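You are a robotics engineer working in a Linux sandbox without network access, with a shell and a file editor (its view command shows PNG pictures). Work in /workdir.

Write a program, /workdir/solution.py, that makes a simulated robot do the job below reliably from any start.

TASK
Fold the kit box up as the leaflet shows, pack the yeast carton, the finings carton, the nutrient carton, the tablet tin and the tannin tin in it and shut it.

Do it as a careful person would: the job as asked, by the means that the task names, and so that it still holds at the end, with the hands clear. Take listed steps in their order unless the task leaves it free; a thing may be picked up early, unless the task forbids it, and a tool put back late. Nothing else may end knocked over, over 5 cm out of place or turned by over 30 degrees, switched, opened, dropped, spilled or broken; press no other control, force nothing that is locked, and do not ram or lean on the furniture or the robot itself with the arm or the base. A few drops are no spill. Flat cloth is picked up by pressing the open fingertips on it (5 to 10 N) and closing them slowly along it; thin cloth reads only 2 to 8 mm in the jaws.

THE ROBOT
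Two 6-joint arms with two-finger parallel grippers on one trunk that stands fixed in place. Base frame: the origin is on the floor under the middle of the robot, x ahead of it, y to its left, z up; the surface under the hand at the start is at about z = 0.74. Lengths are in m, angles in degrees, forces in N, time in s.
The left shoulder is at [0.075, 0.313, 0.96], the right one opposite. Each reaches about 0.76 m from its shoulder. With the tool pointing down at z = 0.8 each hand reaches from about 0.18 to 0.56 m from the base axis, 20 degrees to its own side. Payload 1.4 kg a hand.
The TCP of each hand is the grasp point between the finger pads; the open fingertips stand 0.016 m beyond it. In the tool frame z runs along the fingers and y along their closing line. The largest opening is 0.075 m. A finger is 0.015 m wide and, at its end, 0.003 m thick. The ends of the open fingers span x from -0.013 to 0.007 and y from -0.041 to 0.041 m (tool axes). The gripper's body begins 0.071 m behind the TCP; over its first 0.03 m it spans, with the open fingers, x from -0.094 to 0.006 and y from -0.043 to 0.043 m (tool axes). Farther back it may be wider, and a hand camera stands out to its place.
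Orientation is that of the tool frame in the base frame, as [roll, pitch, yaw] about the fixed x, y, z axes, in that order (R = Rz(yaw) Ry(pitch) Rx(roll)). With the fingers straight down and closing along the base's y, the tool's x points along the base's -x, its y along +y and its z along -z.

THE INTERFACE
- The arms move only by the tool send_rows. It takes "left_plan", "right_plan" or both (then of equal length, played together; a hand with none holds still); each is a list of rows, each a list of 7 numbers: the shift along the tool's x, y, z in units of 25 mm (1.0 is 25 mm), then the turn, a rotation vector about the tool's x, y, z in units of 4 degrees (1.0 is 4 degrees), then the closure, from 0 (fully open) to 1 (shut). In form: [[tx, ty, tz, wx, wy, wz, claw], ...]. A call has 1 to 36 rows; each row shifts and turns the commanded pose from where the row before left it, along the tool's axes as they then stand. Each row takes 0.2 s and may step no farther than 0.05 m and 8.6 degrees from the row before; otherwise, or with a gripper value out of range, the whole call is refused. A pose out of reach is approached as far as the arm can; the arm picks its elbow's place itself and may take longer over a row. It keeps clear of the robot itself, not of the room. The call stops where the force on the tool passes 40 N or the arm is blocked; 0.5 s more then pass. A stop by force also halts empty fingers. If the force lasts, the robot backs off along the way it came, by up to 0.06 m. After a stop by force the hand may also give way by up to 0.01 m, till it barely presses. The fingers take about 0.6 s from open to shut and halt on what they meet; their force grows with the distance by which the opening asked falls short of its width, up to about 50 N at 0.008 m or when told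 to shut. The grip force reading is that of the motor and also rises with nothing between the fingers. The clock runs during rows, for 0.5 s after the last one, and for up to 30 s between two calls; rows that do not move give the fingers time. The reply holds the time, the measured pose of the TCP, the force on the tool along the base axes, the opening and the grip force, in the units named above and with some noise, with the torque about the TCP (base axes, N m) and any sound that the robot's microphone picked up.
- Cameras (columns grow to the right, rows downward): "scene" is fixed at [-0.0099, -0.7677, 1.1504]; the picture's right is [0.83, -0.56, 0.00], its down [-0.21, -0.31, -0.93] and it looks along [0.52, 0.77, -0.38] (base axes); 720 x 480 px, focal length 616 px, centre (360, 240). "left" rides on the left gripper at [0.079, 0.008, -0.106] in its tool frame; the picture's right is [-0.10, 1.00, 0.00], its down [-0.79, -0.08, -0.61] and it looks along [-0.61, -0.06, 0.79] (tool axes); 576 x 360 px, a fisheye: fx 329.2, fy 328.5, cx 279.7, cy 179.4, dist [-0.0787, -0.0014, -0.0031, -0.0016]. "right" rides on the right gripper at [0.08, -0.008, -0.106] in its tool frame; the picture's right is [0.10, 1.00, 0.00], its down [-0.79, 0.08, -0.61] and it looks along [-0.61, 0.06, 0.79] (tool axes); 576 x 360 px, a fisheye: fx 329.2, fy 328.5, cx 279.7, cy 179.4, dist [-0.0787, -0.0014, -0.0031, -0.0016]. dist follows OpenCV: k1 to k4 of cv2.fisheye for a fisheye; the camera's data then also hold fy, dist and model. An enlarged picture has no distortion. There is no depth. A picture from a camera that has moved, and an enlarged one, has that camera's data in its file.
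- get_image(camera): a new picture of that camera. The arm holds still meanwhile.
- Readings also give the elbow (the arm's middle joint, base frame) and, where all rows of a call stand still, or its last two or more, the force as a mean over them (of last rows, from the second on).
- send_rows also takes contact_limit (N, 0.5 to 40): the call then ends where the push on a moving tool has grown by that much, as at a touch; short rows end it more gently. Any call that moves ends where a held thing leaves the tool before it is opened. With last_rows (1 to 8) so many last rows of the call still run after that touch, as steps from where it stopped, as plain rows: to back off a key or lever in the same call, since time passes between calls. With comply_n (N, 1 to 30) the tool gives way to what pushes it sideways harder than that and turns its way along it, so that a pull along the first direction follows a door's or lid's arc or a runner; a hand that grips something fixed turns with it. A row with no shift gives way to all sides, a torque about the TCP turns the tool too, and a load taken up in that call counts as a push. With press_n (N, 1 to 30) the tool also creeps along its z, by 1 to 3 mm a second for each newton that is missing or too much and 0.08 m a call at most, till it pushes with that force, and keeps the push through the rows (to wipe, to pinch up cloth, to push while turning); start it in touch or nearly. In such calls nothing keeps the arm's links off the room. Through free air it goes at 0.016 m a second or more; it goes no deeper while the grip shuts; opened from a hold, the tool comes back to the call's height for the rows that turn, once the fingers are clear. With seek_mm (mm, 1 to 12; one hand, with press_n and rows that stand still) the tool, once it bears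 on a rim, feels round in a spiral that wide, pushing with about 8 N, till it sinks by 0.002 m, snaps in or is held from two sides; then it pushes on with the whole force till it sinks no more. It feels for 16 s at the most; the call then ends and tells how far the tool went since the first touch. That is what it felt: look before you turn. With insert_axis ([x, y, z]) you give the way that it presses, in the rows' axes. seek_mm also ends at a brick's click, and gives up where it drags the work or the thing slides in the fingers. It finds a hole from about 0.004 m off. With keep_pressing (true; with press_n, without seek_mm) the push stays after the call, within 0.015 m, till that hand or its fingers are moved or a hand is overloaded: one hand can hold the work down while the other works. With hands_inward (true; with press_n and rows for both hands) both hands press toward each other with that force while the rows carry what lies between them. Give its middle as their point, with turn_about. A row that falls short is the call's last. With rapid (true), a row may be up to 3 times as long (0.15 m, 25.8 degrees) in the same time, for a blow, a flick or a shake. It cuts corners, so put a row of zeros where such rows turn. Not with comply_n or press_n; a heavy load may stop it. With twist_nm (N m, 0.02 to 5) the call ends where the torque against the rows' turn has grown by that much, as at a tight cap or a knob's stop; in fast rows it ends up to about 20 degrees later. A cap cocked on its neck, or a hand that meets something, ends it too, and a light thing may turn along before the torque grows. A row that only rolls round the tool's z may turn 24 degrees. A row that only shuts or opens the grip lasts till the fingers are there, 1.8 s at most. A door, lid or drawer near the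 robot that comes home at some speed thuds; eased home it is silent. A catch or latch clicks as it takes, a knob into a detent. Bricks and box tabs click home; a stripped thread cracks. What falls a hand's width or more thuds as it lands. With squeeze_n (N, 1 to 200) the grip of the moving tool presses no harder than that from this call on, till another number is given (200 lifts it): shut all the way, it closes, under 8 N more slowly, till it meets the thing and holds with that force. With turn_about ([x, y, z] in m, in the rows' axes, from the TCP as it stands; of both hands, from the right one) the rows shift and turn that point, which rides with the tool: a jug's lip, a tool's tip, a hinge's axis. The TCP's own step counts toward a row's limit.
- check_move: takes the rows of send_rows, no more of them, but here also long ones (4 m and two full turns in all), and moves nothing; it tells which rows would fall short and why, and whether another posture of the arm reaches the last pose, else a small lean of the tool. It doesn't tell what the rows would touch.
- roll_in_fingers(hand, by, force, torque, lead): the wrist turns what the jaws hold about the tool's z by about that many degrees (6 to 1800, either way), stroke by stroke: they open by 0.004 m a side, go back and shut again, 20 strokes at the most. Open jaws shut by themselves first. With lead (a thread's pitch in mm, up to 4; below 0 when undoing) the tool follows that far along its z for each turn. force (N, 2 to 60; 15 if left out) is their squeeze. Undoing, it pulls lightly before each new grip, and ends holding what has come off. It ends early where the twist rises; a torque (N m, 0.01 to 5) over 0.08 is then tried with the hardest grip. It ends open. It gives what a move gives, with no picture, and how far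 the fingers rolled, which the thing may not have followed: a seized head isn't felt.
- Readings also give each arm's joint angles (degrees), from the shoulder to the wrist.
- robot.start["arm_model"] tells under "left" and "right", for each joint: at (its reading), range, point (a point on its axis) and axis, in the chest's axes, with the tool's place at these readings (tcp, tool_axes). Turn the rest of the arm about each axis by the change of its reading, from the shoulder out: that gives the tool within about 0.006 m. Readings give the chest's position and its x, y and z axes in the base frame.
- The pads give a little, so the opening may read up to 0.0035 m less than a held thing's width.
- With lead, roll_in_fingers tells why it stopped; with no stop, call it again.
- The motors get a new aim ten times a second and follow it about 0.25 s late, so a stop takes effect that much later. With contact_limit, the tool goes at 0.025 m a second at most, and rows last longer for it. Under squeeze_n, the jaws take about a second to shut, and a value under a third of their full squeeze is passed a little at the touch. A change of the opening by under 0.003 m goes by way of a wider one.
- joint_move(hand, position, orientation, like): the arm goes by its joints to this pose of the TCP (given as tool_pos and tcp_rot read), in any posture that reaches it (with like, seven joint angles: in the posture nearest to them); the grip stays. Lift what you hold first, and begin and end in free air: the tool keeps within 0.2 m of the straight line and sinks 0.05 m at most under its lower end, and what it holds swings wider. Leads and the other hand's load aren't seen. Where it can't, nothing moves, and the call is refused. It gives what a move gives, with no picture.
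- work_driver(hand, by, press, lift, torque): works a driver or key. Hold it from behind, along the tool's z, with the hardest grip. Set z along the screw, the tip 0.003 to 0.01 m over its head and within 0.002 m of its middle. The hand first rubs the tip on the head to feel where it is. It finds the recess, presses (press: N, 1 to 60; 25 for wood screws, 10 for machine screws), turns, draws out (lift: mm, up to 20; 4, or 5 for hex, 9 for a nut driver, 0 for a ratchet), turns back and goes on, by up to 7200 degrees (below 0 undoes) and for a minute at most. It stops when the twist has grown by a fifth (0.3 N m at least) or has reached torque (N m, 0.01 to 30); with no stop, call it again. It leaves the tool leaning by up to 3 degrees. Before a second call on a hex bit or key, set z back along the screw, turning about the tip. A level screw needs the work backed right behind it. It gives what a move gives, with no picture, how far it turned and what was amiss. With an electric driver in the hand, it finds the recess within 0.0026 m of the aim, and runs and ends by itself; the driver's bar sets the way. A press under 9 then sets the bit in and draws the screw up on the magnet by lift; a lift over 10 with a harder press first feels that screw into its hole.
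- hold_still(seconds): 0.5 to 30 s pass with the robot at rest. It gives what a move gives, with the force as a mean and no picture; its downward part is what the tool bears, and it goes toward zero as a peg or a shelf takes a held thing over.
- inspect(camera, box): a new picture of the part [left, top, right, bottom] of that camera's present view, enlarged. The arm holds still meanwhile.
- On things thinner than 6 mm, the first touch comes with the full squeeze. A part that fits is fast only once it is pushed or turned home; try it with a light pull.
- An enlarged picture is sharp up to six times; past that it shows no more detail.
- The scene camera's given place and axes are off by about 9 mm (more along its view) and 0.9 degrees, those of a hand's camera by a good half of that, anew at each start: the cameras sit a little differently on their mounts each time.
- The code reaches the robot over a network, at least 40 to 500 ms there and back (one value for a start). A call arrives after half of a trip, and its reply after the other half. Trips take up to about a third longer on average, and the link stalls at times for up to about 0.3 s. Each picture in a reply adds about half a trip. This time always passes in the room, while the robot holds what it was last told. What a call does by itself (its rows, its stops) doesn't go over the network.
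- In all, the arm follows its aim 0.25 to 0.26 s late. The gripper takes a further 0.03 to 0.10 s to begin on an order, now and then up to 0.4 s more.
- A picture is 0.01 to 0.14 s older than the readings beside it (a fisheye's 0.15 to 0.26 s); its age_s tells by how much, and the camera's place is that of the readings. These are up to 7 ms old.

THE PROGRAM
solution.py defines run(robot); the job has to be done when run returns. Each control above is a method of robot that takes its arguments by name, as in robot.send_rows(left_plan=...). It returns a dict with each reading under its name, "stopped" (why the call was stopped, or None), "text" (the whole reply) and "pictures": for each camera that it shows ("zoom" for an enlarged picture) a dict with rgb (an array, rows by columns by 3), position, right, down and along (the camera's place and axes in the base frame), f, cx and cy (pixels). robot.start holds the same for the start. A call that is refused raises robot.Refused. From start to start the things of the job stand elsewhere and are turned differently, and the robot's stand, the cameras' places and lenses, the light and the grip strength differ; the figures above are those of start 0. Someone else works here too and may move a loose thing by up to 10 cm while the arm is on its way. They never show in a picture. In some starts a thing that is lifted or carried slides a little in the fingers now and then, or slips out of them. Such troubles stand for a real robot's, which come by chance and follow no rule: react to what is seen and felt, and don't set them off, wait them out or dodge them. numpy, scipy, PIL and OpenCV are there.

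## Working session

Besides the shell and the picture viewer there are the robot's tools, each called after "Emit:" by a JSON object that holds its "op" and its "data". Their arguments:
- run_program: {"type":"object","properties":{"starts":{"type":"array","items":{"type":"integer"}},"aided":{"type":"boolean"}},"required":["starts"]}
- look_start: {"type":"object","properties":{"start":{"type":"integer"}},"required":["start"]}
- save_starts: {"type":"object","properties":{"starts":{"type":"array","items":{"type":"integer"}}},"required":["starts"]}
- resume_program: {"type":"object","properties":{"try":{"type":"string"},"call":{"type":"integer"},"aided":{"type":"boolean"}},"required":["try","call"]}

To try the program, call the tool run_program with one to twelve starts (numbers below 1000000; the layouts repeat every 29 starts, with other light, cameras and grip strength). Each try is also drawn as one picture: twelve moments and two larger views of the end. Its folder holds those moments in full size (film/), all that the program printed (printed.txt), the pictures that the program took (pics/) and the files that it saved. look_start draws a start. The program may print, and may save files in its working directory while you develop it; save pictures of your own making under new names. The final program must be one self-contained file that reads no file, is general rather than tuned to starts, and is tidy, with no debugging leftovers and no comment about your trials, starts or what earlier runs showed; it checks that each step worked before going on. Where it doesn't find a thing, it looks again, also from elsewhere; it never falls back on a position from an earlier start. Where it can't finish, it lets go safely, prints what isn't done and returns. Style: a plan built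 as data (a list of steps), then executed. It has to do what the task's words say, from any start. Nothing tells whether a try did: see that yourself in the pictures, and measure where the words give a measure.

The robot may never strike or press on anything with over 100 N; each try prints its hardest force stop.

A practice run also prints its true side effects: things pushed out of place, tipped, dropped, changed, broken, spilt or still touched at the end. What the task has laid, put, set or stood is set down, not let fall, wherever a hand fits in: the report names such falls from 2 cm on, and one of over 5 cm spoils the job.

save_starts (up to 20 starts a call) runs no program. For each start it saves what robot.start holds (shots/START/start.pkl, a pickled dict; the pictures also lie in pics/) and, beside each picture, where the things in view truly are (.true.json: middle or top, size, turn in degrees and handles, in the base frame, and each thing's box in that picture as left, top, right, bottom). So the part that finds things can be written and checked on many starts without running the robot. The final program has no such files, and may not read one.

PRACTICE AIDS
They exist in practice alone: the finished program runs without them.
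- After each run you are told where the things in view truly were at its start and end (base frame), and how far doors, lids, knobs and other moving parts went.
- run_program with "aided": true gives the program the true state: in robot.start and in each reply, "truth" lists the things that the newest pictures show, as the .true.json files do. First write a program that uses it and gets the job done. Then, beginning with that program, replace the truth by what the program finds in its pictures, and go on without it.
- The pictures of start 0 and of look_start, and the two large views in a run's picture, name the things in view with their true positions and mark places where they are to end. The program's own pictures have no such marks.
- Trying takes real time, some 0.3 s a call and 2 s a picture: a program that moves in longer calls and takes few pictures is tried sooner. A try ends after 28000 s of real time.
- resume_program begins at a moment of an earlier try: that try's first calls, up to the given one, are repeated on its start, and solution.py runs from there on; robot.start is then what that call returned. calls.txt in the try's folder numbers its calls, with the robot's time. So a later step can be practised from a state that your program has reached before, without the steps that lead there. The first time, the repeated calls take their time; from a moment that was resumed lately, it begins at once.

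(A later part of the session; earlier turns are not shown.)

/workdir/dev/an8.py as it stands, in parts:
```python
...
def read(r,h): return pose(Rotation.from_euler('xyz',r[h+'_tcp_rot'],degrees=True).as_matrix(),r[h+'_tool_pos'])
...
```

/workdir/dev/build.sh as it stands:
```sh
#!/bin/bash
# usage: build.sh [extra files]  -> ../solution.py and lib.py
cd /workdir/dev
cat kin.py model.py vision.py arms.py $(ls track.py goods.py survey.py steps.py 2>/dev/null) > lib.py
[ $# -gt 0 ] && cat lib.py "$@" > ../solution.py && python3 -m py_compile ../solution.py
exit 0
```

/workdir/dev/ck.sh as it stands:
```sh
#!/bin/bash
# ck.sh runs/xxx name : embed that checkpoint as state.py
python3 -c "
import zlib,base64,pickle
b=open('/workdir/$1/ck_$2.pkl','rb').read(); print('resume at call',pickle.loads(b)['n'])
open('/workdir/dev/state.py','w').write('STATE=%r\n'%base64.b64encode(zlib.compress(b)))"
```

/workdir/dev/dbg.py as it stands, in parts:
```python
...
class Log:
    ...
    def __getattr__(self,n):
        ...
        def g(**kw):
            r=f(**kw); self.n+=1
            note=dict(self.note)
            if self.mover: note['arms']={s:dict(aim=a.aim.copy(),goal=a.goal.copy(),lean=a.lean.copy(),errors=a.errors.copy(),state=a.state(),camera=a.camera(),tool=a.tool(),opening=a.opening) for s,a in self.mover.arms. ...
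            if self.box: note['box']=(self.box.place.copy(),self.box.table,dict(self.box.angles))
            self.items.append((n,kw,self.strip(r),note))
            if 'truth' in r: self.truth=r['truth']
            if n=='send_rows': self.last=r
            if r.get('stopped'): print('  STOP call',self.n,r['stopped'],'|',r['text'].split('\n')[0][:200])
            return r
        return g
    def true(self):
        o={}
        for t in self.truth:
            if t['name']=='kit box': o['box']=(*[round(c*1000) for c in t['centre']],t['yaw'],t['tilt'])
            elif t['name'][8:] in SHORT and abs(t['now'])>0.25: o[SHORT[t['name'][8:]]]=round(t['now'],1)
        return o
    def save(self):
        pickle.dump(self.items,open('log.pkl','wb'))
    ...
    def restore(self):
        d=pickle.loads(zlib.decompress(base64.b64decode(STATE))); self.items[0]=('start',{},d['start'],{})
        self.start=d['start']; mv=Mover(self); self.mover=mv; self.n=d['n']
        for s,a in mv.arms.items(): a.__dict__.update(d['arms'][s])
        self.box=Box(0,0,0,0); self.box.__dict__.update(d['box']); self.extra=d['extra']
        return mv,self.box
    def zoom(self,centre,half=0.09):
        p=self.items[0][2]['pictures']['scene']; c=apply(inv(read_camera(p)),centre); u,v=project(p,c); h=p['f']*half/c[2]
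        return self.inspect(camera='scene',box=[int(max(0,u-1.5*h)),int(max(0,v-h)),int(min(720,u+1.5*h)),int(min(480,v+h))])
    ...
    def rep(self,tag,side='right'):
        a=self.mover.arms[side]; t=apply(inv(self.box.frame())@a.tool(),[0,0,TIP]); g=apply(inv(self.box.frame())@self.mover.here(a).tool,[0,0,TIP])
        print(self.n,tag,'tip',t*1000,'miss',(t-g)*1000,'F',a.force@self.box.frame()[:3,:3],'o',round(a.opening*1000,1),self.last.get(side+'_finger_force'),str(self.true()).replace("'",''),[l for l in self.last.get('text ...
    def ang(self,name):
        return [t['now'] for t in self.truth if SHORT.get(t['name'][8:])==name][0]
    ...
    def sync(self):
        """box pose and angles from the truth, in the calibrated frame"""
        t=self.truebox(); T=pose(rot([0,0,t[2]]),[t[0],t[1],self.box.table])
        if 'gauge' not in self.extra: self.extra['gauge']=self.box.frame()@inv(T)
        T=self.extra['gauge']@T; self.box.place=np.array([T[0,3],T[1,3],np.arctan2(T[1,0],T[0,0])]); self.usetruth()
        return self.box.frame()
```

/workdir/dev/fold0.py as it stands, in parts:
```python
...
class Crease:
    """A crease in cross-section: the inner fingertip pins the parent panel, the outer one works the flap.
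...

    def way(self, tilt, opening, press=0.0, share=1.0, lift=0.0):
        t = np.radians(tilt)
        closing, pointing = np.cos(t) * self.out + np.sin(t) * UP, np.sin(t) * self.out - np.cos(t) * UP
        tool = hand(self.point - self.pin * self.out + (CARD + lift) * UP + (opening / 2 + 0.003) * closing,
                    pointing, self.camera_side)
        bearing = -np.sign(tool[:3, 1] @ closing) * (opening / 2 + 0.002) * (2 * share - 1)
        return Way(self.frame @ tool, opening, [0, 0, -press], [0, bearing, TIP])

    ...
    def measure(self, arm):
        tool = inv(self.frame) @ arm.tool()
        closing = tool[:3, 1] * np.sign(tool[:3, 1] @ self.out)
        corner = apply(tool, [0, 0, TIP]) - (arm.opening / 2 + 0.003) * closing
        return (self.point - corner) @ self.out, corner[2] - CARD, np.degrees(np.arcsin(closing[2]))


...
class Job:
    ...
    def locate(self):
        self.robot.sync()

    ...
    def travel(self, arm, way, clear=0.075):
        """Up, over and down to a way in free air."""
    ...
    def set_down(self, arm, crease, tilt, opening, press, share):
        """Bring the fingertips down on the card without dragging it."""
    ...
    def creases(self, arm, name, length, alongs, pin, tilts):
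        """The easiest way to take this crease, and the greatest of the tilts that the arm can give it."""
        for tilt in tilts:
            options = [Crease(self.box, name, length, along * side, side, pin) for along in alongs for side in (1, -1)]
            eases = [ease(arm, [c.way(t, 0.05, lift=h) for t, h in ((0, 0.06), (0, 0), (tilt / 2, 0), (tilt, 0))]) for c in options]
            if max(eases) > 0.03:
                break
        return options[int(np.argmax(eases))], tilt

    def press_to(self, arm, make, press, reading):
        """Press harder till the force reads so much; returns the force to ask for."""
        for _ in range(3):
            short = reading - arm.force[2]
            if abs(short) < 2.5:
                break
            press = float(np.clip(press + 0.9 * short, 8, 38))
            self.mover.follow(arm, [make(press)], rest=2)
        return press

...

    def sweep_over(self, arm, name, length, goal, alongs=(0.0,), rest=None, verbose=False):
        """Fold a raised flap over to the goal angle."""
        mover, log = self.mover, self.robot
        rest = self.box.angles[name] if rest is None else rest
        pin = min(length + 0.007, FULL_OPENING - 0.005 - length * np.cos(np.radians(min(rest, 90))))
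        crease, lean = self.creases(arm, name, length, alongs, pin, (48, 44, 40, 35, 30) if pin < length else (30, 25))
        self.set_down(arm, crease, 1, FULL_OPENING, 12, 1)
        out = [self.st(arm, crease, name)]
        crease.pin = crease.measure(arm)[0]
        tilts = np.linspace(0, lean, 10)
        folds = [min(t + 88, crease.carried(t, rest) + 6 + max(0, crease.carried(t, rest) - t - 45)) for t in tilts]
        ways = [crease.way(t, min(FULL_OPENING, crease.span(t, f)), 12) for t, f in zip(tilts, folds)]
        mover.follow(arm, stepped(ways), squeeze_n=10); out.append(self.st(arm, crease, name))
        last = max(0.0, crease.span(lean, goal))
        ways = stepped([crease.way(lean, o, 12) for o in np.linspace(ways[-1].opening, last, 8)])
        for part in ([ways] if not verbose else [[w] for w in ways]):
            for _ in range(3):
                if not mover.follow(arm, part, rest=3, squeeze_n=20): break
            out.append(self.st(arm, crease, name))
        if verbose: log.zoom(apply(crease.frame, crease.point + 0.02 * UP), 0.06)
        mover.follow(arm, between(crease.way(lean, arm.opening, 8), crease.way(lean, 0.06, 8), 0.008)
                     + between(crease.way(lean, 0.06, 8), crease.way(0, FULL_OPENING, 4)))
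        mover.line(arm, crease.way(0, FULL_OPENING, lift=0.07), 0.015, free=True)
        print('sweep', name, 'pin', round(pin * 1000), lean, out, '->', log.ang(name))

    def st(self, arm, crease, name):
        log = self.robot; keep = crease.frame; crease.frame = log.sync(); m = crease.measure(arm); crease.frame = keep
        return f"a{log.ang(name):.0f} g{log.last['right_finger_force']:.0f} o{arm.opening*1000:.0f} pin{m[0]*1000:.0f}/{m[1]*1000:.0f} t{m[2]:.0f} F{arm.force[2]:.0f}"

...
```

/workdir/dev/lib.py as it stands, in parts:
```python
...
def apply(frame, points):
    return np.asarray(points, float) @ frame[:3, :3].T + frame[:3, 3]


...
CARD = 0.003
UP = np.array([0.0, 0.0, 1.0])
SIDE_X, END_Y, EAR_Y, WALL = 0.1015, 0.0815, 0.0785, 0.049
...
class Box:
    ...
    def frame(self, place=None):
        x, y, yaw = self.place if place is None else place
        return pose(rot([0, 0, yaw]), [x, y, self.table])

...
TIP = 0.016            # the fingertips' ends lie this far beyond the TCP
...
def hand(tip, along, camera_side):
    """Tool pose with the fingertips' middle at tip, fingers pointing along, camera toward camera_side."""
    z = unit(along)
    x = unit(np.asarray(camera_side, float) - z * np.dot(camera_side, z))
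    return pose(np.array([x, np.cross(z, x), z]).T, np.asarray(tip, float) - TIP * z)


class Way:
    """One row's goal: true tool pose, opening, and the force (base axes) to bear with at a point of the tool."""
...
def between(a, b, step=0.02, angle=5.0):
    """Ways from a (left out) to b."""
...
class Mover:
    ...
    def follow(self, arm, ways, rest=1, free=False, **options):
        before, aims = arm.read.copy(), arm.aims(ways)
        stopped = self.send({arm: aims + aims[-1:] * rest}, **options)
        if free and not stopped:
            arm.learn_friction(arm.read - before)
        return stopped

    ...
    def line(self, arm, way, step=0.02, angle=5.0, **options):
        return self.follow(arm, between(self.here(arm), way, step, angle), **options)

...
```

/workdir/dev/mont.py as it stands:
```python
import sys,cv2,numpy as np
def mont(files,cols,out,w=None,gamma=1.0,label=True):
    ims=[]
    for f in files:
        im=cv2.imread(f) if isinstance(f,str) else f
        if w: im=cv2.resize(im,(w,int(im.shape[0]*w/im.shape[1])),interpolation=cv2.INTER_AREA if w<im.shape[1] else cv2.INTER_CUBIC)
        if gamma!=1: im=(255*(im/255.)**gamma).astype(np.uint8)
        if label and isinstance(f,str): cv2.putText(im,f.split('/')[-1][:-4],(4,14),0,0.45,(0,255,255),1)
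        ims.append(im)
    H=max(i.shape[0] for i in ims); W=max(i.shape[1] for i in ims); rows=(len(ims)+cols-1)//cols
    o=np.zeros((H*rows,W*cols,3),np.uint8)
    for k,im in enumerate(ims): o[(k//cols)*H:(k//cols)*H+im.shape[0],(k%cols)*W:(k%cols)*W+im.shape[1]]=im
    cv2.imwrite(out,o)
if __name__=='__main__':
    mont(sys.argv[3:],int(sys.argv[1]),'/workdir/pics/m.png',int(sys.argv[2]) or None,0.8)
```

View /workdir/pics/m.png

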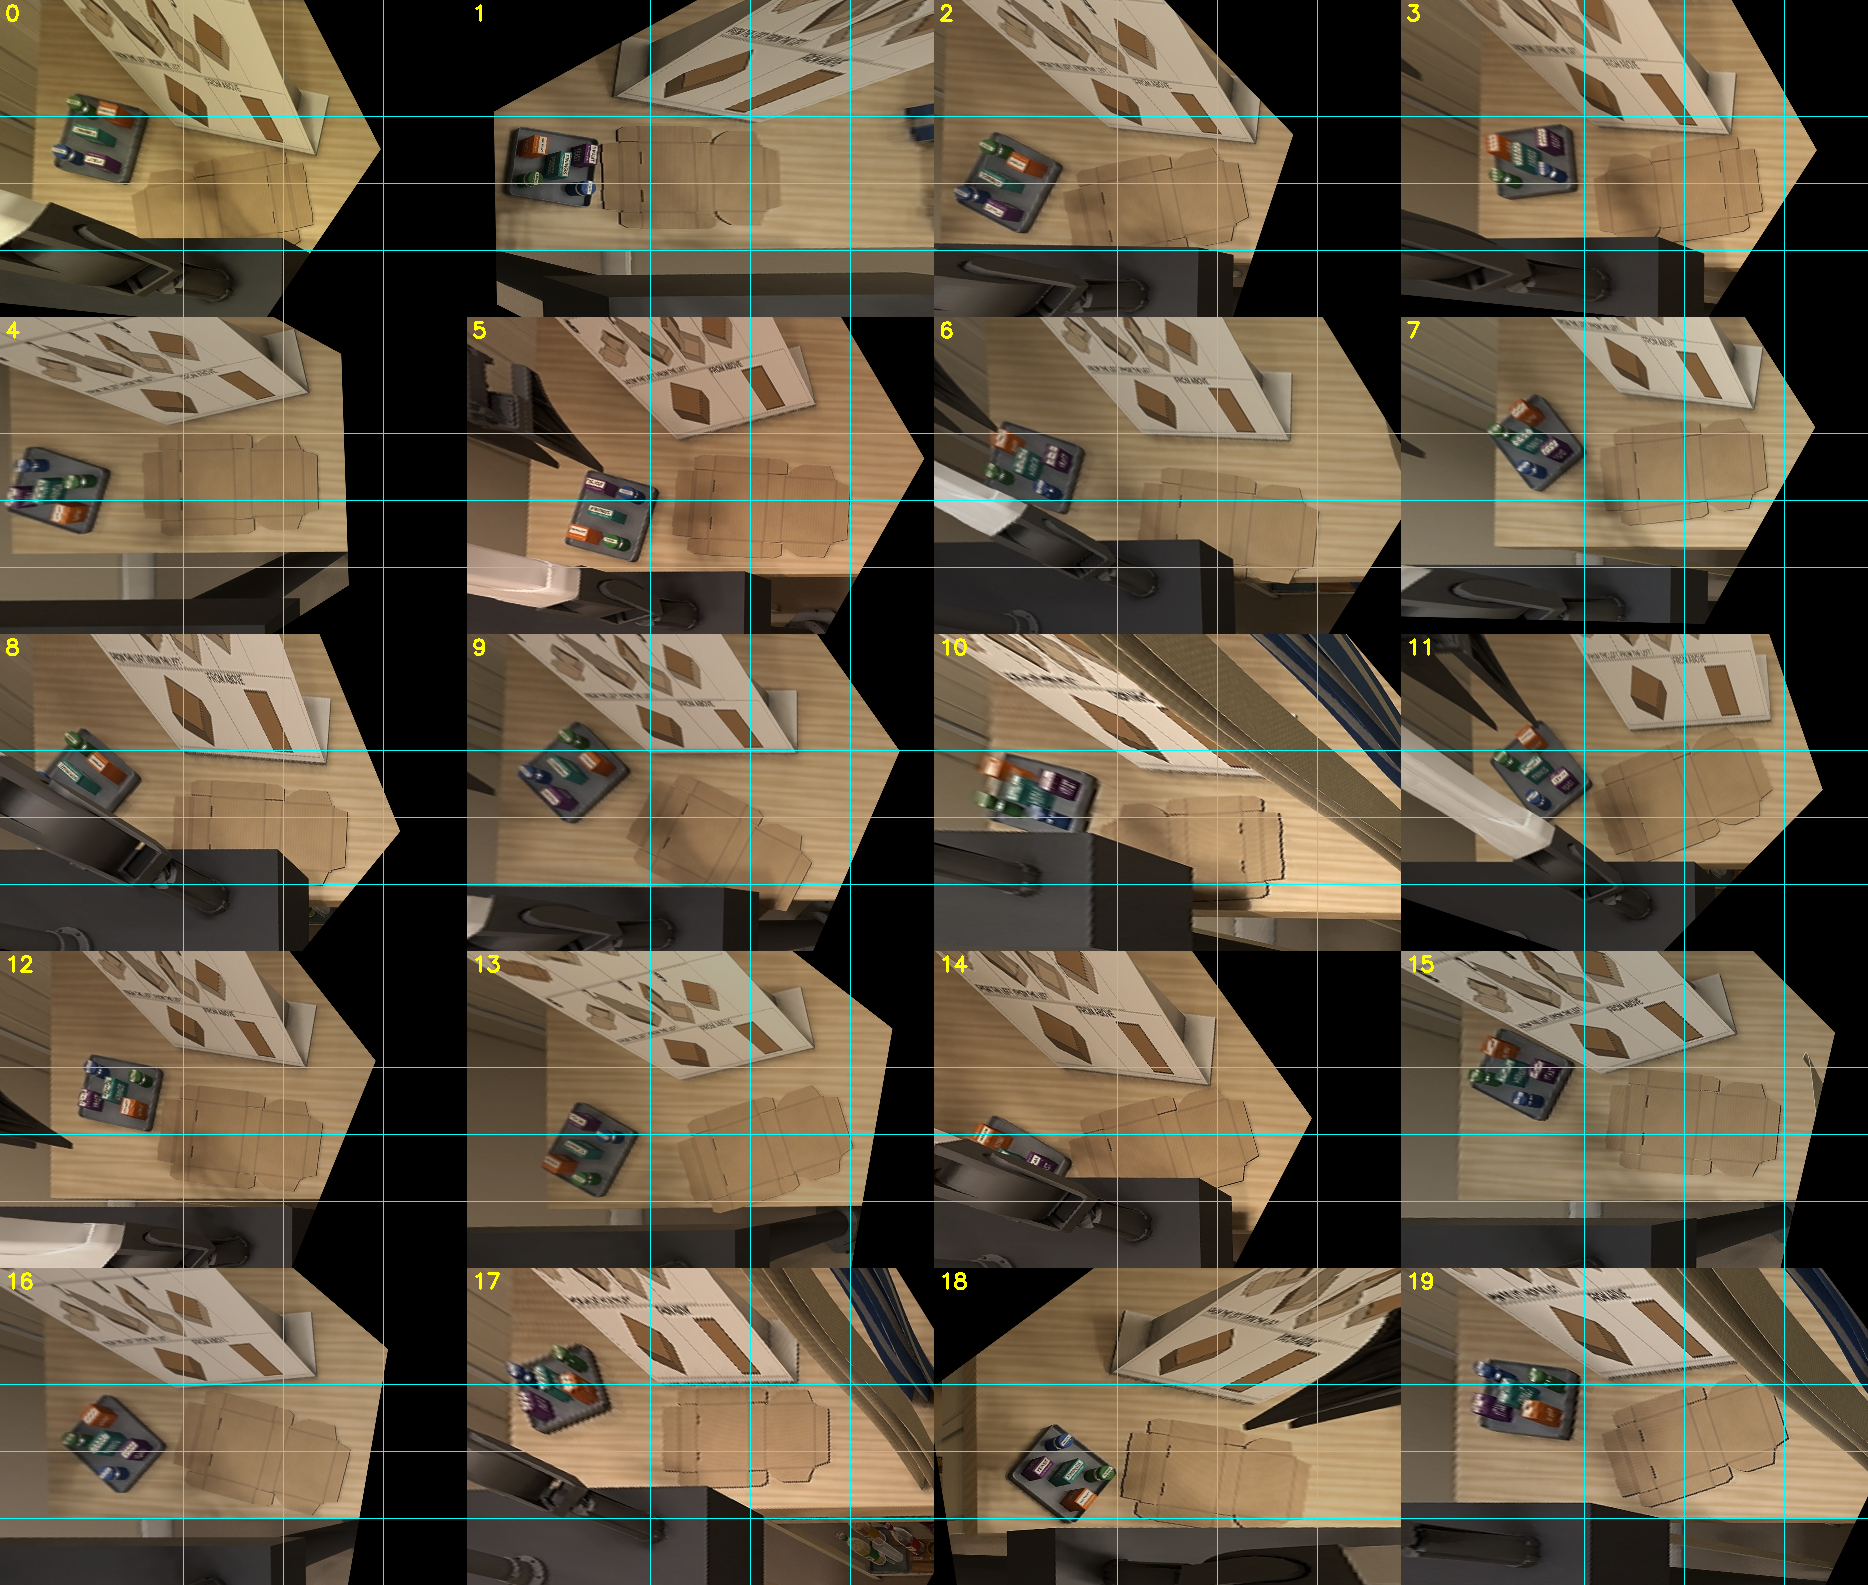

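```bash
cd /workdir
cd dev; python3 - <<'E'
s=open('fold0.py').read()
s=s.replace("def way(self, tilt, opening, press=0.0, share=1.0, lift=0.0):","def way(self, tilt, opening, press=0.0, share=1.0, lift=0.0, pull=0.0):")
s=s.replace("return Way(self.frame @ tool, opening, [0, 0, -press], [0, bearing, TIP])","return Way(self.frame @ tool, opening, self.frame[:3, :3] @ (-press * UP - pull * self.out), [0, bearing, TIP])")
old=s[s.index("    def press_to"):s.index("    def sweep_over")]
new='''    def slide_blank(self, arm, shift, press=9):
        at = lambda lift, share, force=0.0: Way(hand(apply(self.box.frame(), [0, 0, CARD + lift]) + share * np.array([*shift, 0.0]), -UP, [-1, 0, 0]), 0.03, [0, 0, -force])
        self.travel(arm, at(0.012, 0))
        self.mover.follow(arm, [at(0.006, 0), at(0.002, 0), at(0, 0, 3), at(0, 0, press)] + between(at(0, 0, press), at(0, 1, press), 0.008), rest=2)
        self.robot.rep('slid')
        self.mover.follow(arm, [at(0, 1, 2), at(0.01, 1), at(0.03, 1), at(0.06, 1)])

    def pinch_up(self, arm, name, length, alongs=(0.0,), squeeze=9, press=12, pull=5, strokes=4):
        """Raise a flap stroke by stroke: squeeze its edge against the fingertip in its crease and lean the hand."""
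        mover, log = self.mover, self.robot
        crease, lean = self.creases(arm, name, length, alongs, 0.007, (56, 50, 45, 40, 35, 30))
        opening = length + 0.014
        self.set_down(arm, crease, -3, opening, press, 0.7)
        out = [self.st(arm, crease, name)]
        rest = self.box.angles[name]
        for stroke in range(strokes):
            flat = rest < 8
            ask = length - 0.014 if flat else 0.0
            def squeezing(tilt, force, share, span):
                way = crease.way(tilt, span, force, share, pull=pull if flat else 2)
                way.opening = ask
                return way
            crease.pin = 0.003
            for _ in range(2):
                if not mover.follow(arm, [squeezing(-3 if flat else 0, press if flat else 8, 0.8, crease.span(0, rest) - 0.001)], rest=6, squeeze_n=squeeze): break
            out.append('|' + self.st(arm, crease, name))
            span = arm.opening
            if span < 0.012: tilt = 0; break
            tilt = lean
            mover.follow(arm, [squeezing(t, (press if flat else 8) - t / 15, min(1, 0.85 + t / 20), span) for t in np.linspace(1, lean, 12)])
            out.append(self.st(arm, crease, name))
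            if arm.opening < ask + 0.003 or arm.opening < 0.012: break
            mover.follow(arm, between(crease.way(lean, arm.opening, 6), crease.way(lean, opening - 0.004, 6), 0.01)
                         + [crease.way(t, opening - 0.004, 6) for t in np.linspace(lean, 0, 9)], squeeze_n=squeeze)
            tilt = 0; rest = log.ang(name); out.append(f'rest{rest:.0f}')
            crease.frame = log.sync()
            if rest > 42: break
        mover.follow(arm, [crease.way(t, opening, 4) for t in (tilt, tilt, *np.linspace(tilt, 0, 8 if tilt else 1))], squeeze_n=8)
        mover.line(arm, crease.way(0, opening, lift=0.07), 0.015, free=True)
        print('pinch', name, lean, squeeze, press, pull, ', '.join(out), '->', log.ang(name), log.true()['box'])

'''
s=s.replace(old,new)
open('fold0.py','w').write(s)
s=open('dbg.py').read()
s=s.replace("print('  STOP call',self.n,r['stopped'],'|',r['text'].split('\\n')[0][:200])","print('  STOP',self.n,r['stopped'].split(';')[0].replace('(the readings are from after the stop)','').replace('stopped in ',''))")
open('dbg.py','w').write(s)
E
cat > exp14.py <<'E'
def run(robot):
    robot=Log(robot); mv,box=robot.restore(); job=Job(robot,mv,box); arm=job.right
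    job.locate(); job.slide_blank(arm,(.375-box.place[0],0)); robot.rep('after')
    for name,L,al,sq in (('side-',.0485,(0,),9),('side+',.0485,(0,),9),('inner',.0478,(0,),9),('flap',.04,(0,),7),('wing-',.04,(.222,),7),('wing+',.04,(.222,),7)):
        for k in range(2):
            job.locate()
            if box.angles[name]+(box.angles['top'] if name=='inner' else 0)>8: break
            job.pinch_up(arm,name,L,al,sq+3*k,strokes=1 if name=='inner' else 3)
    robot.rep('end'); robot.save()
E
sed -i 's/Crease(self.box, name, length, along \* side, side, pin)/Crease(self.box, name, length, along, side, pin)/' fold0.py
./ck.sh runs/021_start5 cal; ./build.sh dbg.py state.py fold0.py exp14.py
```

```text
resume at call 63
```

Emit:
{"op": "resume_program", "data": {"try": "021_start5", "call": 63, "aided": true}}

```text
start 5: the program ran to its end; ended at 403 s after 118 calls; force stops 0; side effects: none; picture: runs/022_start5/film.png
truly, at the start (base frame, m): kit box middle [0.402, -0.283, 0.741], turned 177.0 degrees; yeast carton middle [0.449, 0.094, 0.754], turned -105.0 degrees; kit box inside top [0.402, -0.285, 0.743], turned 177.0 degrees; finings carton middle [0.369, 0.073, 0.755], turned -105.0 degrees; nutrient carton middle [0.311, 0.132, 0.755], turned -105.0 degrees; tablet tin middle [0.425, 0.004, 0.755], turned -105.0 degrees; tannin tin middle [0.286, 0.042, 0.755], turned -105.0 degrees; kit box right front ear middle [0.283, -0.168, 0.741], turned to -0.0 degrees (shut 90.0, open 0.0); kit box front wall middle [0.408, -0.177, 0.741], turned to -0.0 degrees (shut 90.0, open 0.0); kit box wall top middle [0.41, -0.149, 0.741], turned to -0.0 degrees (shut 90.0, open 0.0); kit box right side middle [0.276, -0.275, 0.741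], turned to 0.0 degrees (shut 90.0, open 0.0); kit box inner wall middle [0.412, -0.122, 0.741], turned to -0.0 degrees (shut 90.0, open 0.0); kit box right back ear middle [0.27, -0.381, 0.741], turned to 0.0 degrees (shut 90.0, open 0.0); kit box back wall middle [0.396, -0.389, 0.741], turned to -0.0 degrees (shut 90.0, open 0.0); kit box left front ear middle [0.534, -0.183, 0.741], turned to -0.0 degrees (shut 90.0, open 0.0); kit box left side middle [0.528, -0.29, 0.741], turned to 0.0 degrees (shut 90.0, open 0.0)
truly, at the end (base frame, m): kit box middle [0.47, -0.299, 0.742], turned -180.0 degrees; yeast carton middle [0.449, 0.094, 0.754], turned -105.0 degrees; kit box inside top [0.47, -0.301, 0.743], turned -180.0 degrees; finings carton middle [0.369, 0.073, 0.755], turned -105.0 degrees; nutrient carton middle [0.311, 0.132, 0.755], turned -105.0 degrees; tablet tin middle [0.425, 0.004, 0.755], turned -105.0 degrees; tannin tin middle [0.286, 0.042, 0.755], turned -105.0 degrees; kit box right lid wing middle [0.355, -0.51, 0.742], turned to 0.2 degrees (shut 90.0, open 0.0); kit box right back ear middle [0.344, -0.405, 0.742], turned to 0.3 degrees (shut 90.0, open 0.0); kit box lid middle [0.471, -0.506, 0.741], turned to 0.0 degrees (shut 90.0, open 0.0); kit box lid flap middle [0.471, -0.603, 0.742], turned to 0.3 degrees (shut 90.0, open 0.0); kit box back wall middle [0.47, -0.405, 0.742], turned to -0.0 degrees (shut 90.0, open 0.0); kit box right side middle [0.344, -0.3, 0.742], turned to 0.2 degrees (shut 90.0, open 0.0); kit box left lid wing middle [0.586, -0.509, 0.742], turned to 0.2 degrees (shut 90.0, open 0.0); kit box left back ear middle [0.596, -0.404, 0.742], turned to 0.3 degrees (shut 90.0, open 0.0); kit box right front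 ear middle [0.343, -0.192, 0.742], turned to 0.2 degrees (shut 90.0, open 0.0)
truly, parts that move: kit box right front ear turns from 90 (shut) to 0 (open) degrees: -0 at the start, -0 to 0.3 on the way, 0.2 at the end; kit box front wall turns from 90 (shut) to 0 (open) degrees: -0 at the start, -0.3 to 0.3 on the way, -0.3 at the end; kit box wall top turns from 90 (shut) to 0 (open) degrees: -0 at the start, -1.1 to 9 on the way, -1.1 at the end; kit box right side turns from 90 (shut) to 0 (open) degrees: 0 at the start, 0 to 0.2 on the way, 0.2 at the end; kit box inner wall turns from 90 (shut) to 0 (open) degrees: -0 at the start, -0 to 48.7 on the way, 16.5 at the end; kit box right back ear turns from 90 (shut) to 0 (open) degrees: 0 at the start, 0 to 0.3 on the way, 0.3 at the end; kit box back wall turns from 90 (shut) to 0 (open) degrees: -0 at the start, -0.1 to 0.1 on the way, -0 at the end; kit box left front ear turns from 90 (shut) to 0 (open) degrees: -0 at the start, -0 to 0.3 on the way, 0.2 at the end
66 slid tip [ 4.7 -2.6  3.4] miss [-33.9  -4.8   0.4] F [-4.7 -0.4  7.7] o 30.2 0.1 {box: (402, -283, 741, 177.0, 0)} 
67 after tip [34.7  0.7 64.2] miss [-3.6 -1.5  1.2] F [ 0.1  0.  -1.7] o 30.2 0.1 {box: (401, -283, 741, 177.0, 0)} 
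pinch side- 56 9 12 5 a0 g1 o62 pin7/-2 t-3 F17, |a0 g10 o53 pin11/-2 t-4 F11, a1 g0 o34 pin7/-5 t52 F19 -> 0.0 (410, -283, 742, 177.0, 0)
pinch side- 56 12 12 5 a0 g0 o62 pin7/-2 t-3 F17, |a0 g14 o47 pin4/-2 t-4 F11, a0 g0 o33 pin0/-5 t53 F19 -> 0.0 (408, -280, 742, 178.0, 0)
pinch side+ 45 9 12 5 a0 g0 o62 pin2/0 t-2 F20, |a0 g7 o47 pin1/0 t-3 F10, a0 g0 o35 pin-6/-1 t34 F14 -> 0.0 (419, -280, 741, 178.0, 0)
pinch side+ 40 12 12 5 a0 g0 o63 pin4/1 t-2 F21, |a0 g12 o48 pin3/0 t-3 F13, a0 g0 o35 pin-2/-1 t30 F14 -> 0.0 (428, -279, 741, 178.0, 0)
pinch inner 56 9 12 5 a0 g0 o62 pin6/1 t-3 F15, |a0 g9 o46 pin3/-1 t-3 F12, a49 g10 o44 pin1/-1 t54 F13, rest17 -> 16.5 (425, -284, 742, 177.0, 0)
pinch flap 56 7 12 5 a0 g0 o54 pin6/-1 t-3 F14, |a1 g6 o39 pin3/-1 t-3 F10, a0 g0 o25 pin-3/-3 t53 F12 -> 0.1 (426, -283, 742, 177.0, 0)
pinch flap 56 10 12 5 a0 g0 o54 pin7/-1 t-3 F14, |a1 g11 o39 pin2/-1 t-4 F10, a0 g0 o25 pin-11/-2 t53 F13 -> -0.0 (422, -269, 742, 178.0, 0)
pinch wing- 56 7 12 5 a0 g0 o54 pin9/-3 t-3 F14, |a0 g4 o47 pin11/-2 t-4 F11, a1 g0 o26 pin6/-5 t52 F17 -> 0.6 (435, -288, 742, -179.0, 0)
pinch wing- 30 10 12 5 a0 g0 o54 pin34/-3 t2 F18, |a0 g4 o28 pin35/-2 t-1 F15, a0 g0 o26 pin37/-3 t25 F11 -> 0.2 (447, -295, 742, -178.0, 0)
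pinch wing+ 30 7 12 5 a0 g0 o54 pin4/0 t-3 F16, |a0 g16 o34 pin-0/-0 t-3 F14, a0 g0 o25 pin-3/-2 t24 F12 -> 0.0 (464, -298, 742, -179.0, 0)
pinch wing+ 30 10 12 5 a0 g0 o54 pin5/0 t-3 F16, |a0 g6 o41 pin8/-1 t-3 F12, a0 g0 o25 pin1/-2 t24 F10 -> 0.2 (470, -299, 742, -180.0, 0)
181 end tip [145.5 214.8  71.5] miss [-1.  -1.  -1.4] F [ 0.2 -0.  -0.3] o 54.2 0.1 {box: (470, -299, 742, -180.0, 0), back ear+: 0.3, flap: 0.3, back ear-: 0.3}
```

```bash
cd /workdir; cat runs/022_start5/printed.txt | head -n 8
```

```text
66 slid tip [ 4.7 -2.6  3.4] miss [-33.9  -4.8   0.4] F [-4.7 -0.4  7.7] o 30.2 0.1 {box: (402, -283, 741, 177.0, 0)} 
67 after tip [34.7  0.7 64.2] miss [-3.6 -1.5  1.2] F [ 0.1  0.  -1.7] o 30.2 0.1 {box: (401, -283, 741, 177.0, 0)} 
pinch side- 56 9 12 5 a0 g1 o62 pin7/-2 t-3 F17, |a0 g10 o53 pin11/-2 t-4 F11, a1 g0 o34 pin7/-5 t52 F19 -> 0.0 (410, -283, 742, 177.0, 0)
pinch side- 56 12 12 5 a0 g0 o62 pin7/-2 t-3 F17, |a0 g14 o47 pin4/-2 t-4 F11, a0 g0 o33 pin0/-5 t53 F19 -> 0.0 (408, -280, 742, 178.0, 0)
pinch side+ 45 9 12 5 a0 g0 o62 pin2/0 t-2 F20, |a0 g7 o47 pin1/0 t-3 F10, a0 g0 o35 pin-6/-1 t34 F14 -> 0.0 (419, -280, 741, 178.0, 0)
pinch side+ 40 12 12 5 a0 g0 o63 pin4/1 t-2 F21, |a0 g12 o48 pin3/0 t-3 F13, a0 g0 o35 pin-2/-1 t30 F14 -> 0.0 (428, -279, 741, 178.0, 0)
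pinch inner 56 9 12 5 a0 g0 o62 pin6/1 t-3 F15, |a0 g9 o46 pin3/-1 t-3 F12, a49 g10 o44 pin1/-1 t54 F13, rest17 -> 16.5 (425, -284, 742, 177.0, 0)
pinch flap 56 7 12 5 a0 g0 o54 pin6/-1 t-3 F14, |a1 g6 o39 pin3/-1 t-3 F10, a0 g0 o25 pin-3/-3 t53 F12 -> 0.1 (426, -283, 742, 177.0, 0)
```

```bash
cd /workdir
cd dev; cat > exp15.py <<'E'
def run(robot):
    robot=Log(robot); mv,box=robot.restore(); job=Job(robot,mv,box); arm=job.right
    for name,L,al,sq,F,pin,pull,pics in (('side-',.0485,0,9,12,.007,5,1),('side+',.0485,0,9,12,.012,0,0),('flap',.04,0,6,16,.016,0,0),('wing-',.04,.222,6,16,.016,4,0)):
        job.locate(); c=Crease(box,name,L,al,1 if name!='flap' else 1,pin); c,_=job.creases(arm,name,L,(al,),pin,(30,))
        O=L+pin+.007; ask=L-.012; C=apply(c.frame,c.point+.02*c.out+.012*UP)
        job.set_down(arm,c,-3,O,F,.6); out=[job.st(arm,c,name)]
        def step(t,share,rest=1,**kw):
            span=arm.opening if t>-3 else c.span(0,0)
            w=c.way(t,span,F,share,pull=pull); w.opening=ask; mv.follow(arm,[w],rest=rest,**kw)
            f=arm.force@c.frame[:3,:3]
            out.append(f"{job.st(arm,c,name)} x{f@c.out:.0f} b{robot.true()['box'][:2]}")
            if pics: robot.zoom(C,.04)
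        c.pin=c.measure(arm)[0]; step(-3,.6,6,squeeze_n=sq); c.pin=c.measure(arm)[0]
        for t in (-1,1,3,5,8,11,14,18,22,26,30):
            step(t,min(1,.8+t/10))
            if arm.opening<ask+.002: break
        print(name,sq,F,pull); print('\n'.join(out))
        mv.follow(arm,[c.way(t,O,4) for t in (t,t,*np.linspace(t,0,6))],squeeze_n=8); mv.line(arm,c.way(0,O,lift=.07),.015,free=True)
    robot.save()
E
sed -i 's/f"a{log.ang(name):.0f} g{log.last\[.right_finger_force.\]:.0f} o{arm.opening\*1000:.0f}/f"a{log.ang(name):.1f} g{log.last["right_finger_force"]:.0f} o{arm.opening*1000:.1f}/' fold0.py
./build.sh dbg.py state.py fold0.py exp15.py
```

```text
(no output)
```

Emit:
{"op": "resume_program", "data": {"try": "021_start5", "call": 63, "aided": true}}

```text
start 5: the program ran to its end; ended at 246 s after 66 calls; force stops 0; side effects: none; picture: runs/023_start5/film.png
truly, at the start (base frame, m): kit box middle [0.402, -0.283, 0.741], turned 177.0 degrees; yeast carton middle [0.449, 0.094, 0.754], turned -105.0 degrees; kit box inside top [0.402, -0.285, 0.743], turned 177.0 degrees; finings carton middle [0.369, 0.073, 0.755], turned -105.0 degrees; nutrient carton middle [0.311, 0.132, 0.755], turned -105.0 degrees; tablet tin middle [0.425, 0.004, 0.755], turned -105.0 degrees; tannin tin middle [0.286, 0.042, 0.755], turned -105.0 degrees; kit box right front ear middle [0.283, -0.168, 0.741], turned to -0.0 degrees (shut 90.0, open 0.0); kit box front wall middle [0.408, -0.177, 0.741], turned to -0.0 degrees (shut 90.0, open 0.0); kit box wall top middle [0.41, -0.149, 0.741], turned to -0.0 degrees (shut 90.0, open 0.0); kit box right side middle [0.276, -0.275, 0.741], turned to 0.0 degrees (shut 90.0, open 0.0);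 kit box inner wall middle [0.412, -0.122, 0.741], turned to -0.0 degrees (shut 90.0, open 0.0); kit box right back ear middle [0.27, -0.381, 0.741], turned to 0.0 degrees (shut 90.0, open 0.0); kit box back wall middle [0.396, -0.389, 0.741], turned to -0.0 degrees (shut 90.0, open 0.0); kit box left front ear middle [0.534, -0.183, 0.741], turned to -0.0 degrees (shut 90.0, open 0.0); kit box left side middle [0.528, -0.29, 0.741], turned to 0.0 degrees (shut 90.0, open 0.0)
truly, at the end (base frame, m): kit box middle [0.374, -0.283, 0.742], turned 176.0 degrees; yeast carton middle [0.449, 0.094, 0.754], turned -105.0 degrees; kit box inside top [0.374, -0.284, 0.743], turned 176.0 degrees; finings carton middle [0.369, 0.073, 0.755], turned -105.0 degrees; nutrient carton middle [0.311, 0.132, 0.755], turned -105.0 degrees; tablet tin middle [0.425, 0.004, 0.755], turned -105.0 degrees; tannin tin middle [0.286, 0.042, 0.755], turned -105.0 degrees; kit box left lid wing middle [0.474, -0.501, 0.742], turned to 0.3 degrees (shut 90.0, open 0.0); kit box lid middle [0.359, -0.489, 0.741], turned to 0.1 degrees (shut 90.0, open 0.0); kit box left back ear middle [0.492, -0.397, 0.742], turned to 0.1 degrees (shut 90.0, open 0.0); kit box lid flap middle [0.351, -0.586, 0.743], turned to 3.5 degrees (shut 90.0, open 0.0); kit box back wall middle [0.366, -0.389, 0.742], turned to -0.1 degrees (shut 90.0, open 0.0); kit box left side middle [0.5, -0.292, 0.742], turned to 0.1 degrees (shut 90.0, open 0.0); kit box right lid wing middle [0.243, -0.484, 0.742], turned to 0.3 degrees (shut 90.0, open 0.0); kit box right back ear middle [0.24, -0.379, 0.742], turned to 0.3 degrees (shut 90.0, open 0.0); kit box right side middle [0.248, -0.273, 0.742], turned to 0.1 degrees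 (shut 90.0, open 0.0)
truly, parts that move: kit box right front ear turns from 90 (shut) to 0 (open) degrees: -0 at the start, -0 to -0 on the way, 0 at the end; kit box front wall turns from 90 (shut) to 0 (open) degrees: -0 at the start, -0 to 0.2 on the way, 0 at the end; kit box wall top turns from 90 (shut) to 0 (open) degrees: -0 at the start, -0 to -0 on the way, -0 at the end; kit box right side turns from 90 (shut) to 0 (open) degrees: 0 at the start, 0 to 13.9 on the way, 0.1 at the end; kit box inner wall turns from 90 (shut) to 0 (open) degrees: -0 at the start, -0 to -0 on the way, -0 at the end; kit box right back ear turns from 90 (shut) to 0 (open) degrees: 0 at the start, 0 to 0.3 on the way, 0.3 at the end; kit box back wall turns from 90 (shut) to 0 (open) degrees: -0 at the start, -0.1 to 0.1 on the way, -0.1 at the end; kit box left front ear turns from 90 (shut) to 0 (open) degrees: -0 at the start, -0 to 0.2 on the way, 0.2 at the end
side- 9 12 5
a0.0 g0 o61.7 pin9/-1 t-3 F14
a-0.0 g6 o53.8 pin11/-1 t-4 F11 x6 b(399, -283)
a1.0 g10 o51.3 pin9/-1 t-3 F12 x6 b(389, -282)
a2.7 g6 o50.8 pin9/-1 t-2 F12 x7 b(387, -282)
a5.1 g6 o50.6 pin9/-2 t1 F12 x7 b(387, -282)
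a7.3 g6 o50.8 pin9/-2 t3 F12 x7 b(386, -282)
a0.1 g0 o37.1 pin5/-2 t5 F13 x4 b(384, -282)
side+ 9 12 0
a0.0 g0 o67.3 pin11/1 t-3 F21
a0.1 g10 o52.9 pin6/-0 t-2 F20 x5 b(379, -282)
a0.8 g9 o52.9 pin6/-0 t-1 F15 x2 b(379, -282)
a2.9 g10 o52.8 pin5/0 t1 F15 x3 b(379, -282)
a5.4 g9 o52.7 pin5/0 t3 F15 x2 b(379, -282)
a7.7 g8 o52.6 pin5/-0 t5 F14 x2 b(379, -282)
a10.9 g7 o52.7 pin6/0 t8 F14 x2 b(379, -282)
a13.9 g7 o52.4 pin6/-0 t11 F15 x2 b(379, -282)
a0.1 g0 o38.2 pin6/0 t13 F11 x-0 b(376, -281)
flap 6 16 0
a0.1 g0 o62.9 pin15/-1 t-3 F19
a1.4 g0 o49.2 pin10/-1 t-2 F15 x2 b(377, -282)
a1.9 g10 o42.2 pin4/-1 t-1 F14 x3 b(377, -281)
a4.7 g9 o42.0 pin4/-1 t2 F14 x2 b(377, -281)
a7.0 g8 o41.8 pin4/-1 t4 F14 x2 b(377, -281)
a9.2 g8 o41.8 pin4/-1 t6 F15 x2 b(377, -281)
a12.3 g7 o41.9 pin4/-1 t8 F14 x3 b(377, -281)
a15.2 g7 o41.8 pin5/-1 t11 F15 x1 b(377, -281)
a18.6 g6 o41.5 pin5/-1 t14 F13 x3 b(377, -281)
a3.4 g0 o26.8 pin5/-2 t18 F12 x1 b(377, -283)
wing- 6 16 4
a0.2 g0 o63.0 pin18/-2 t-3 F19
a0.4 g5 o57.5 pin20/-1 t-3 F14 x8 b(377, -282)
a3.6 g5 o57.4 pin20/-2 t-1 F14 x7 b(377, -282)
a6.0 g4 o57.3 pin20/-2 t1 F14 x6 b(377, -282)
a8.9 g4 o57.3 pin20/-2 t3 F14 x6 b(377, -282)
a0.3 g0 o28.9 pin18/-2 t3 F14 x3 b(377, -283)
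```

```bash
cd /workdir; cat runs/023_start5/printed.txt | head -n 24; python3 dev/mont.py 3 520 runs/023_start5/pics/*zoom.png
```

```text
side- 9 12 5
a0.0 g0 o61.7 pin9/-1 t-3 F14
a-0.0 g6 o53.8 pin11/-1 t-4 F11 x6 b(399, -283)
a1.0 g10 o51.3 pin9/-1 t-3 F12 x6 b(389, -282)
a2.7 g6 o50.8 pin9/-1 t-2 F12 x7 b(387, -282)
a5.1 g6 o50.6 pin9/-2 t1 F12 x7 b(387, -282)
a7.3 g6 o50.8 pin9/-2 t3 F12 x7 b(386, -282)
a0.1 g0 o37.1 pin5/-2 t5 F13 x4 b(384, -282)
side+ 9 12 0
a0.0 g0 o67.3 pin11/1 t-3 F21
a0.1 g10 o52.9 pin6/-0 t-2 F20 x5 b(379, -282)
a0.8 g9 o52.9 pin6/-0 t-1 F15 x2 b(379, -282)
a2.9 g10 o52.8 pin5/0 t1 F15 x3 b(379, -282)
a5.4 g9 o52.7 pin5/0 t3 F15 x2 b(379, -282)
a7.7 g8 o52.6 pin5/-0 t5 F14 x2 b(379, -282)
a10.9 g7 o52.7 pin6/0 t8 F14 x2 b(379, -282)
a13.9 g7 o52.4 pin6/-0 t11 F15 x2 b(379, -282)
a0.1 g0 o38.2 pin6/0 t13 F11 x-0 b(376, -281)
flap 6 16 0
a0.1 g0 o62.9 pin15/-1 t-3 F19
a1.4 g0 o49.2 pin10/-1 t-2 F15 x2 b(377, -282)
a1.9 g10 o42.2 pin4/-1 t-1 F14 x3 b(377, -281)
a4.7 g9 o42.0 pin4/-1 t2 F14 x2 b(377, -281)
a7.0 g8 o41.8 pin4/-1 t4 F14 x2 b(377, -281)
```

View /workdir/pics/m.png

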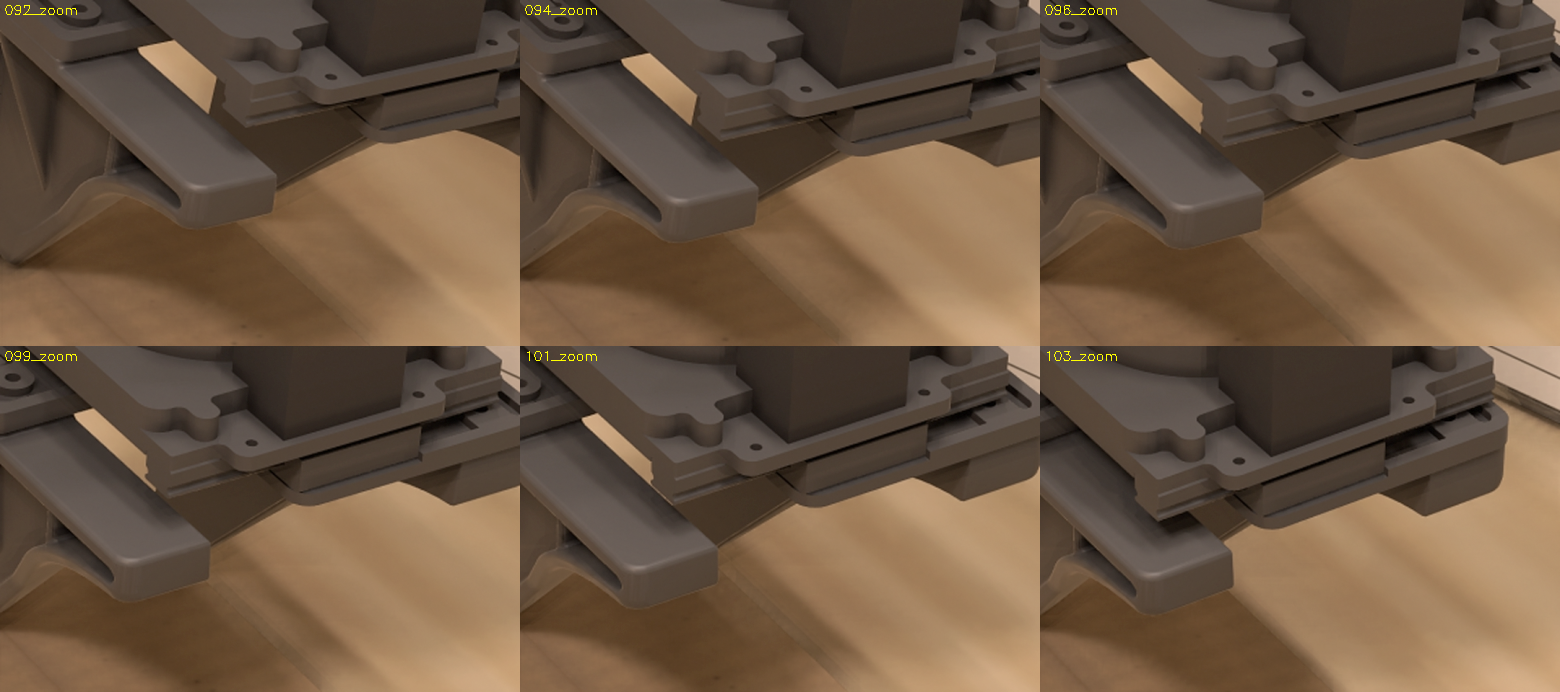

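```bash
cd /workdir
ls runs/021_start5/pics | grep left.png | tr '\n' ' '; python3 dev/mont.py 4 400 $(ls runs/021_start5/pics/*left.png | tail -n 12)
```

```text
000_left.png 047_left.png 050_left.png 054_left.png 057_left.png 059_left.png 062_left.png 064_left.png 068_left.png 070_left.png 073_left.png 075_left.png 078_left.png 
```

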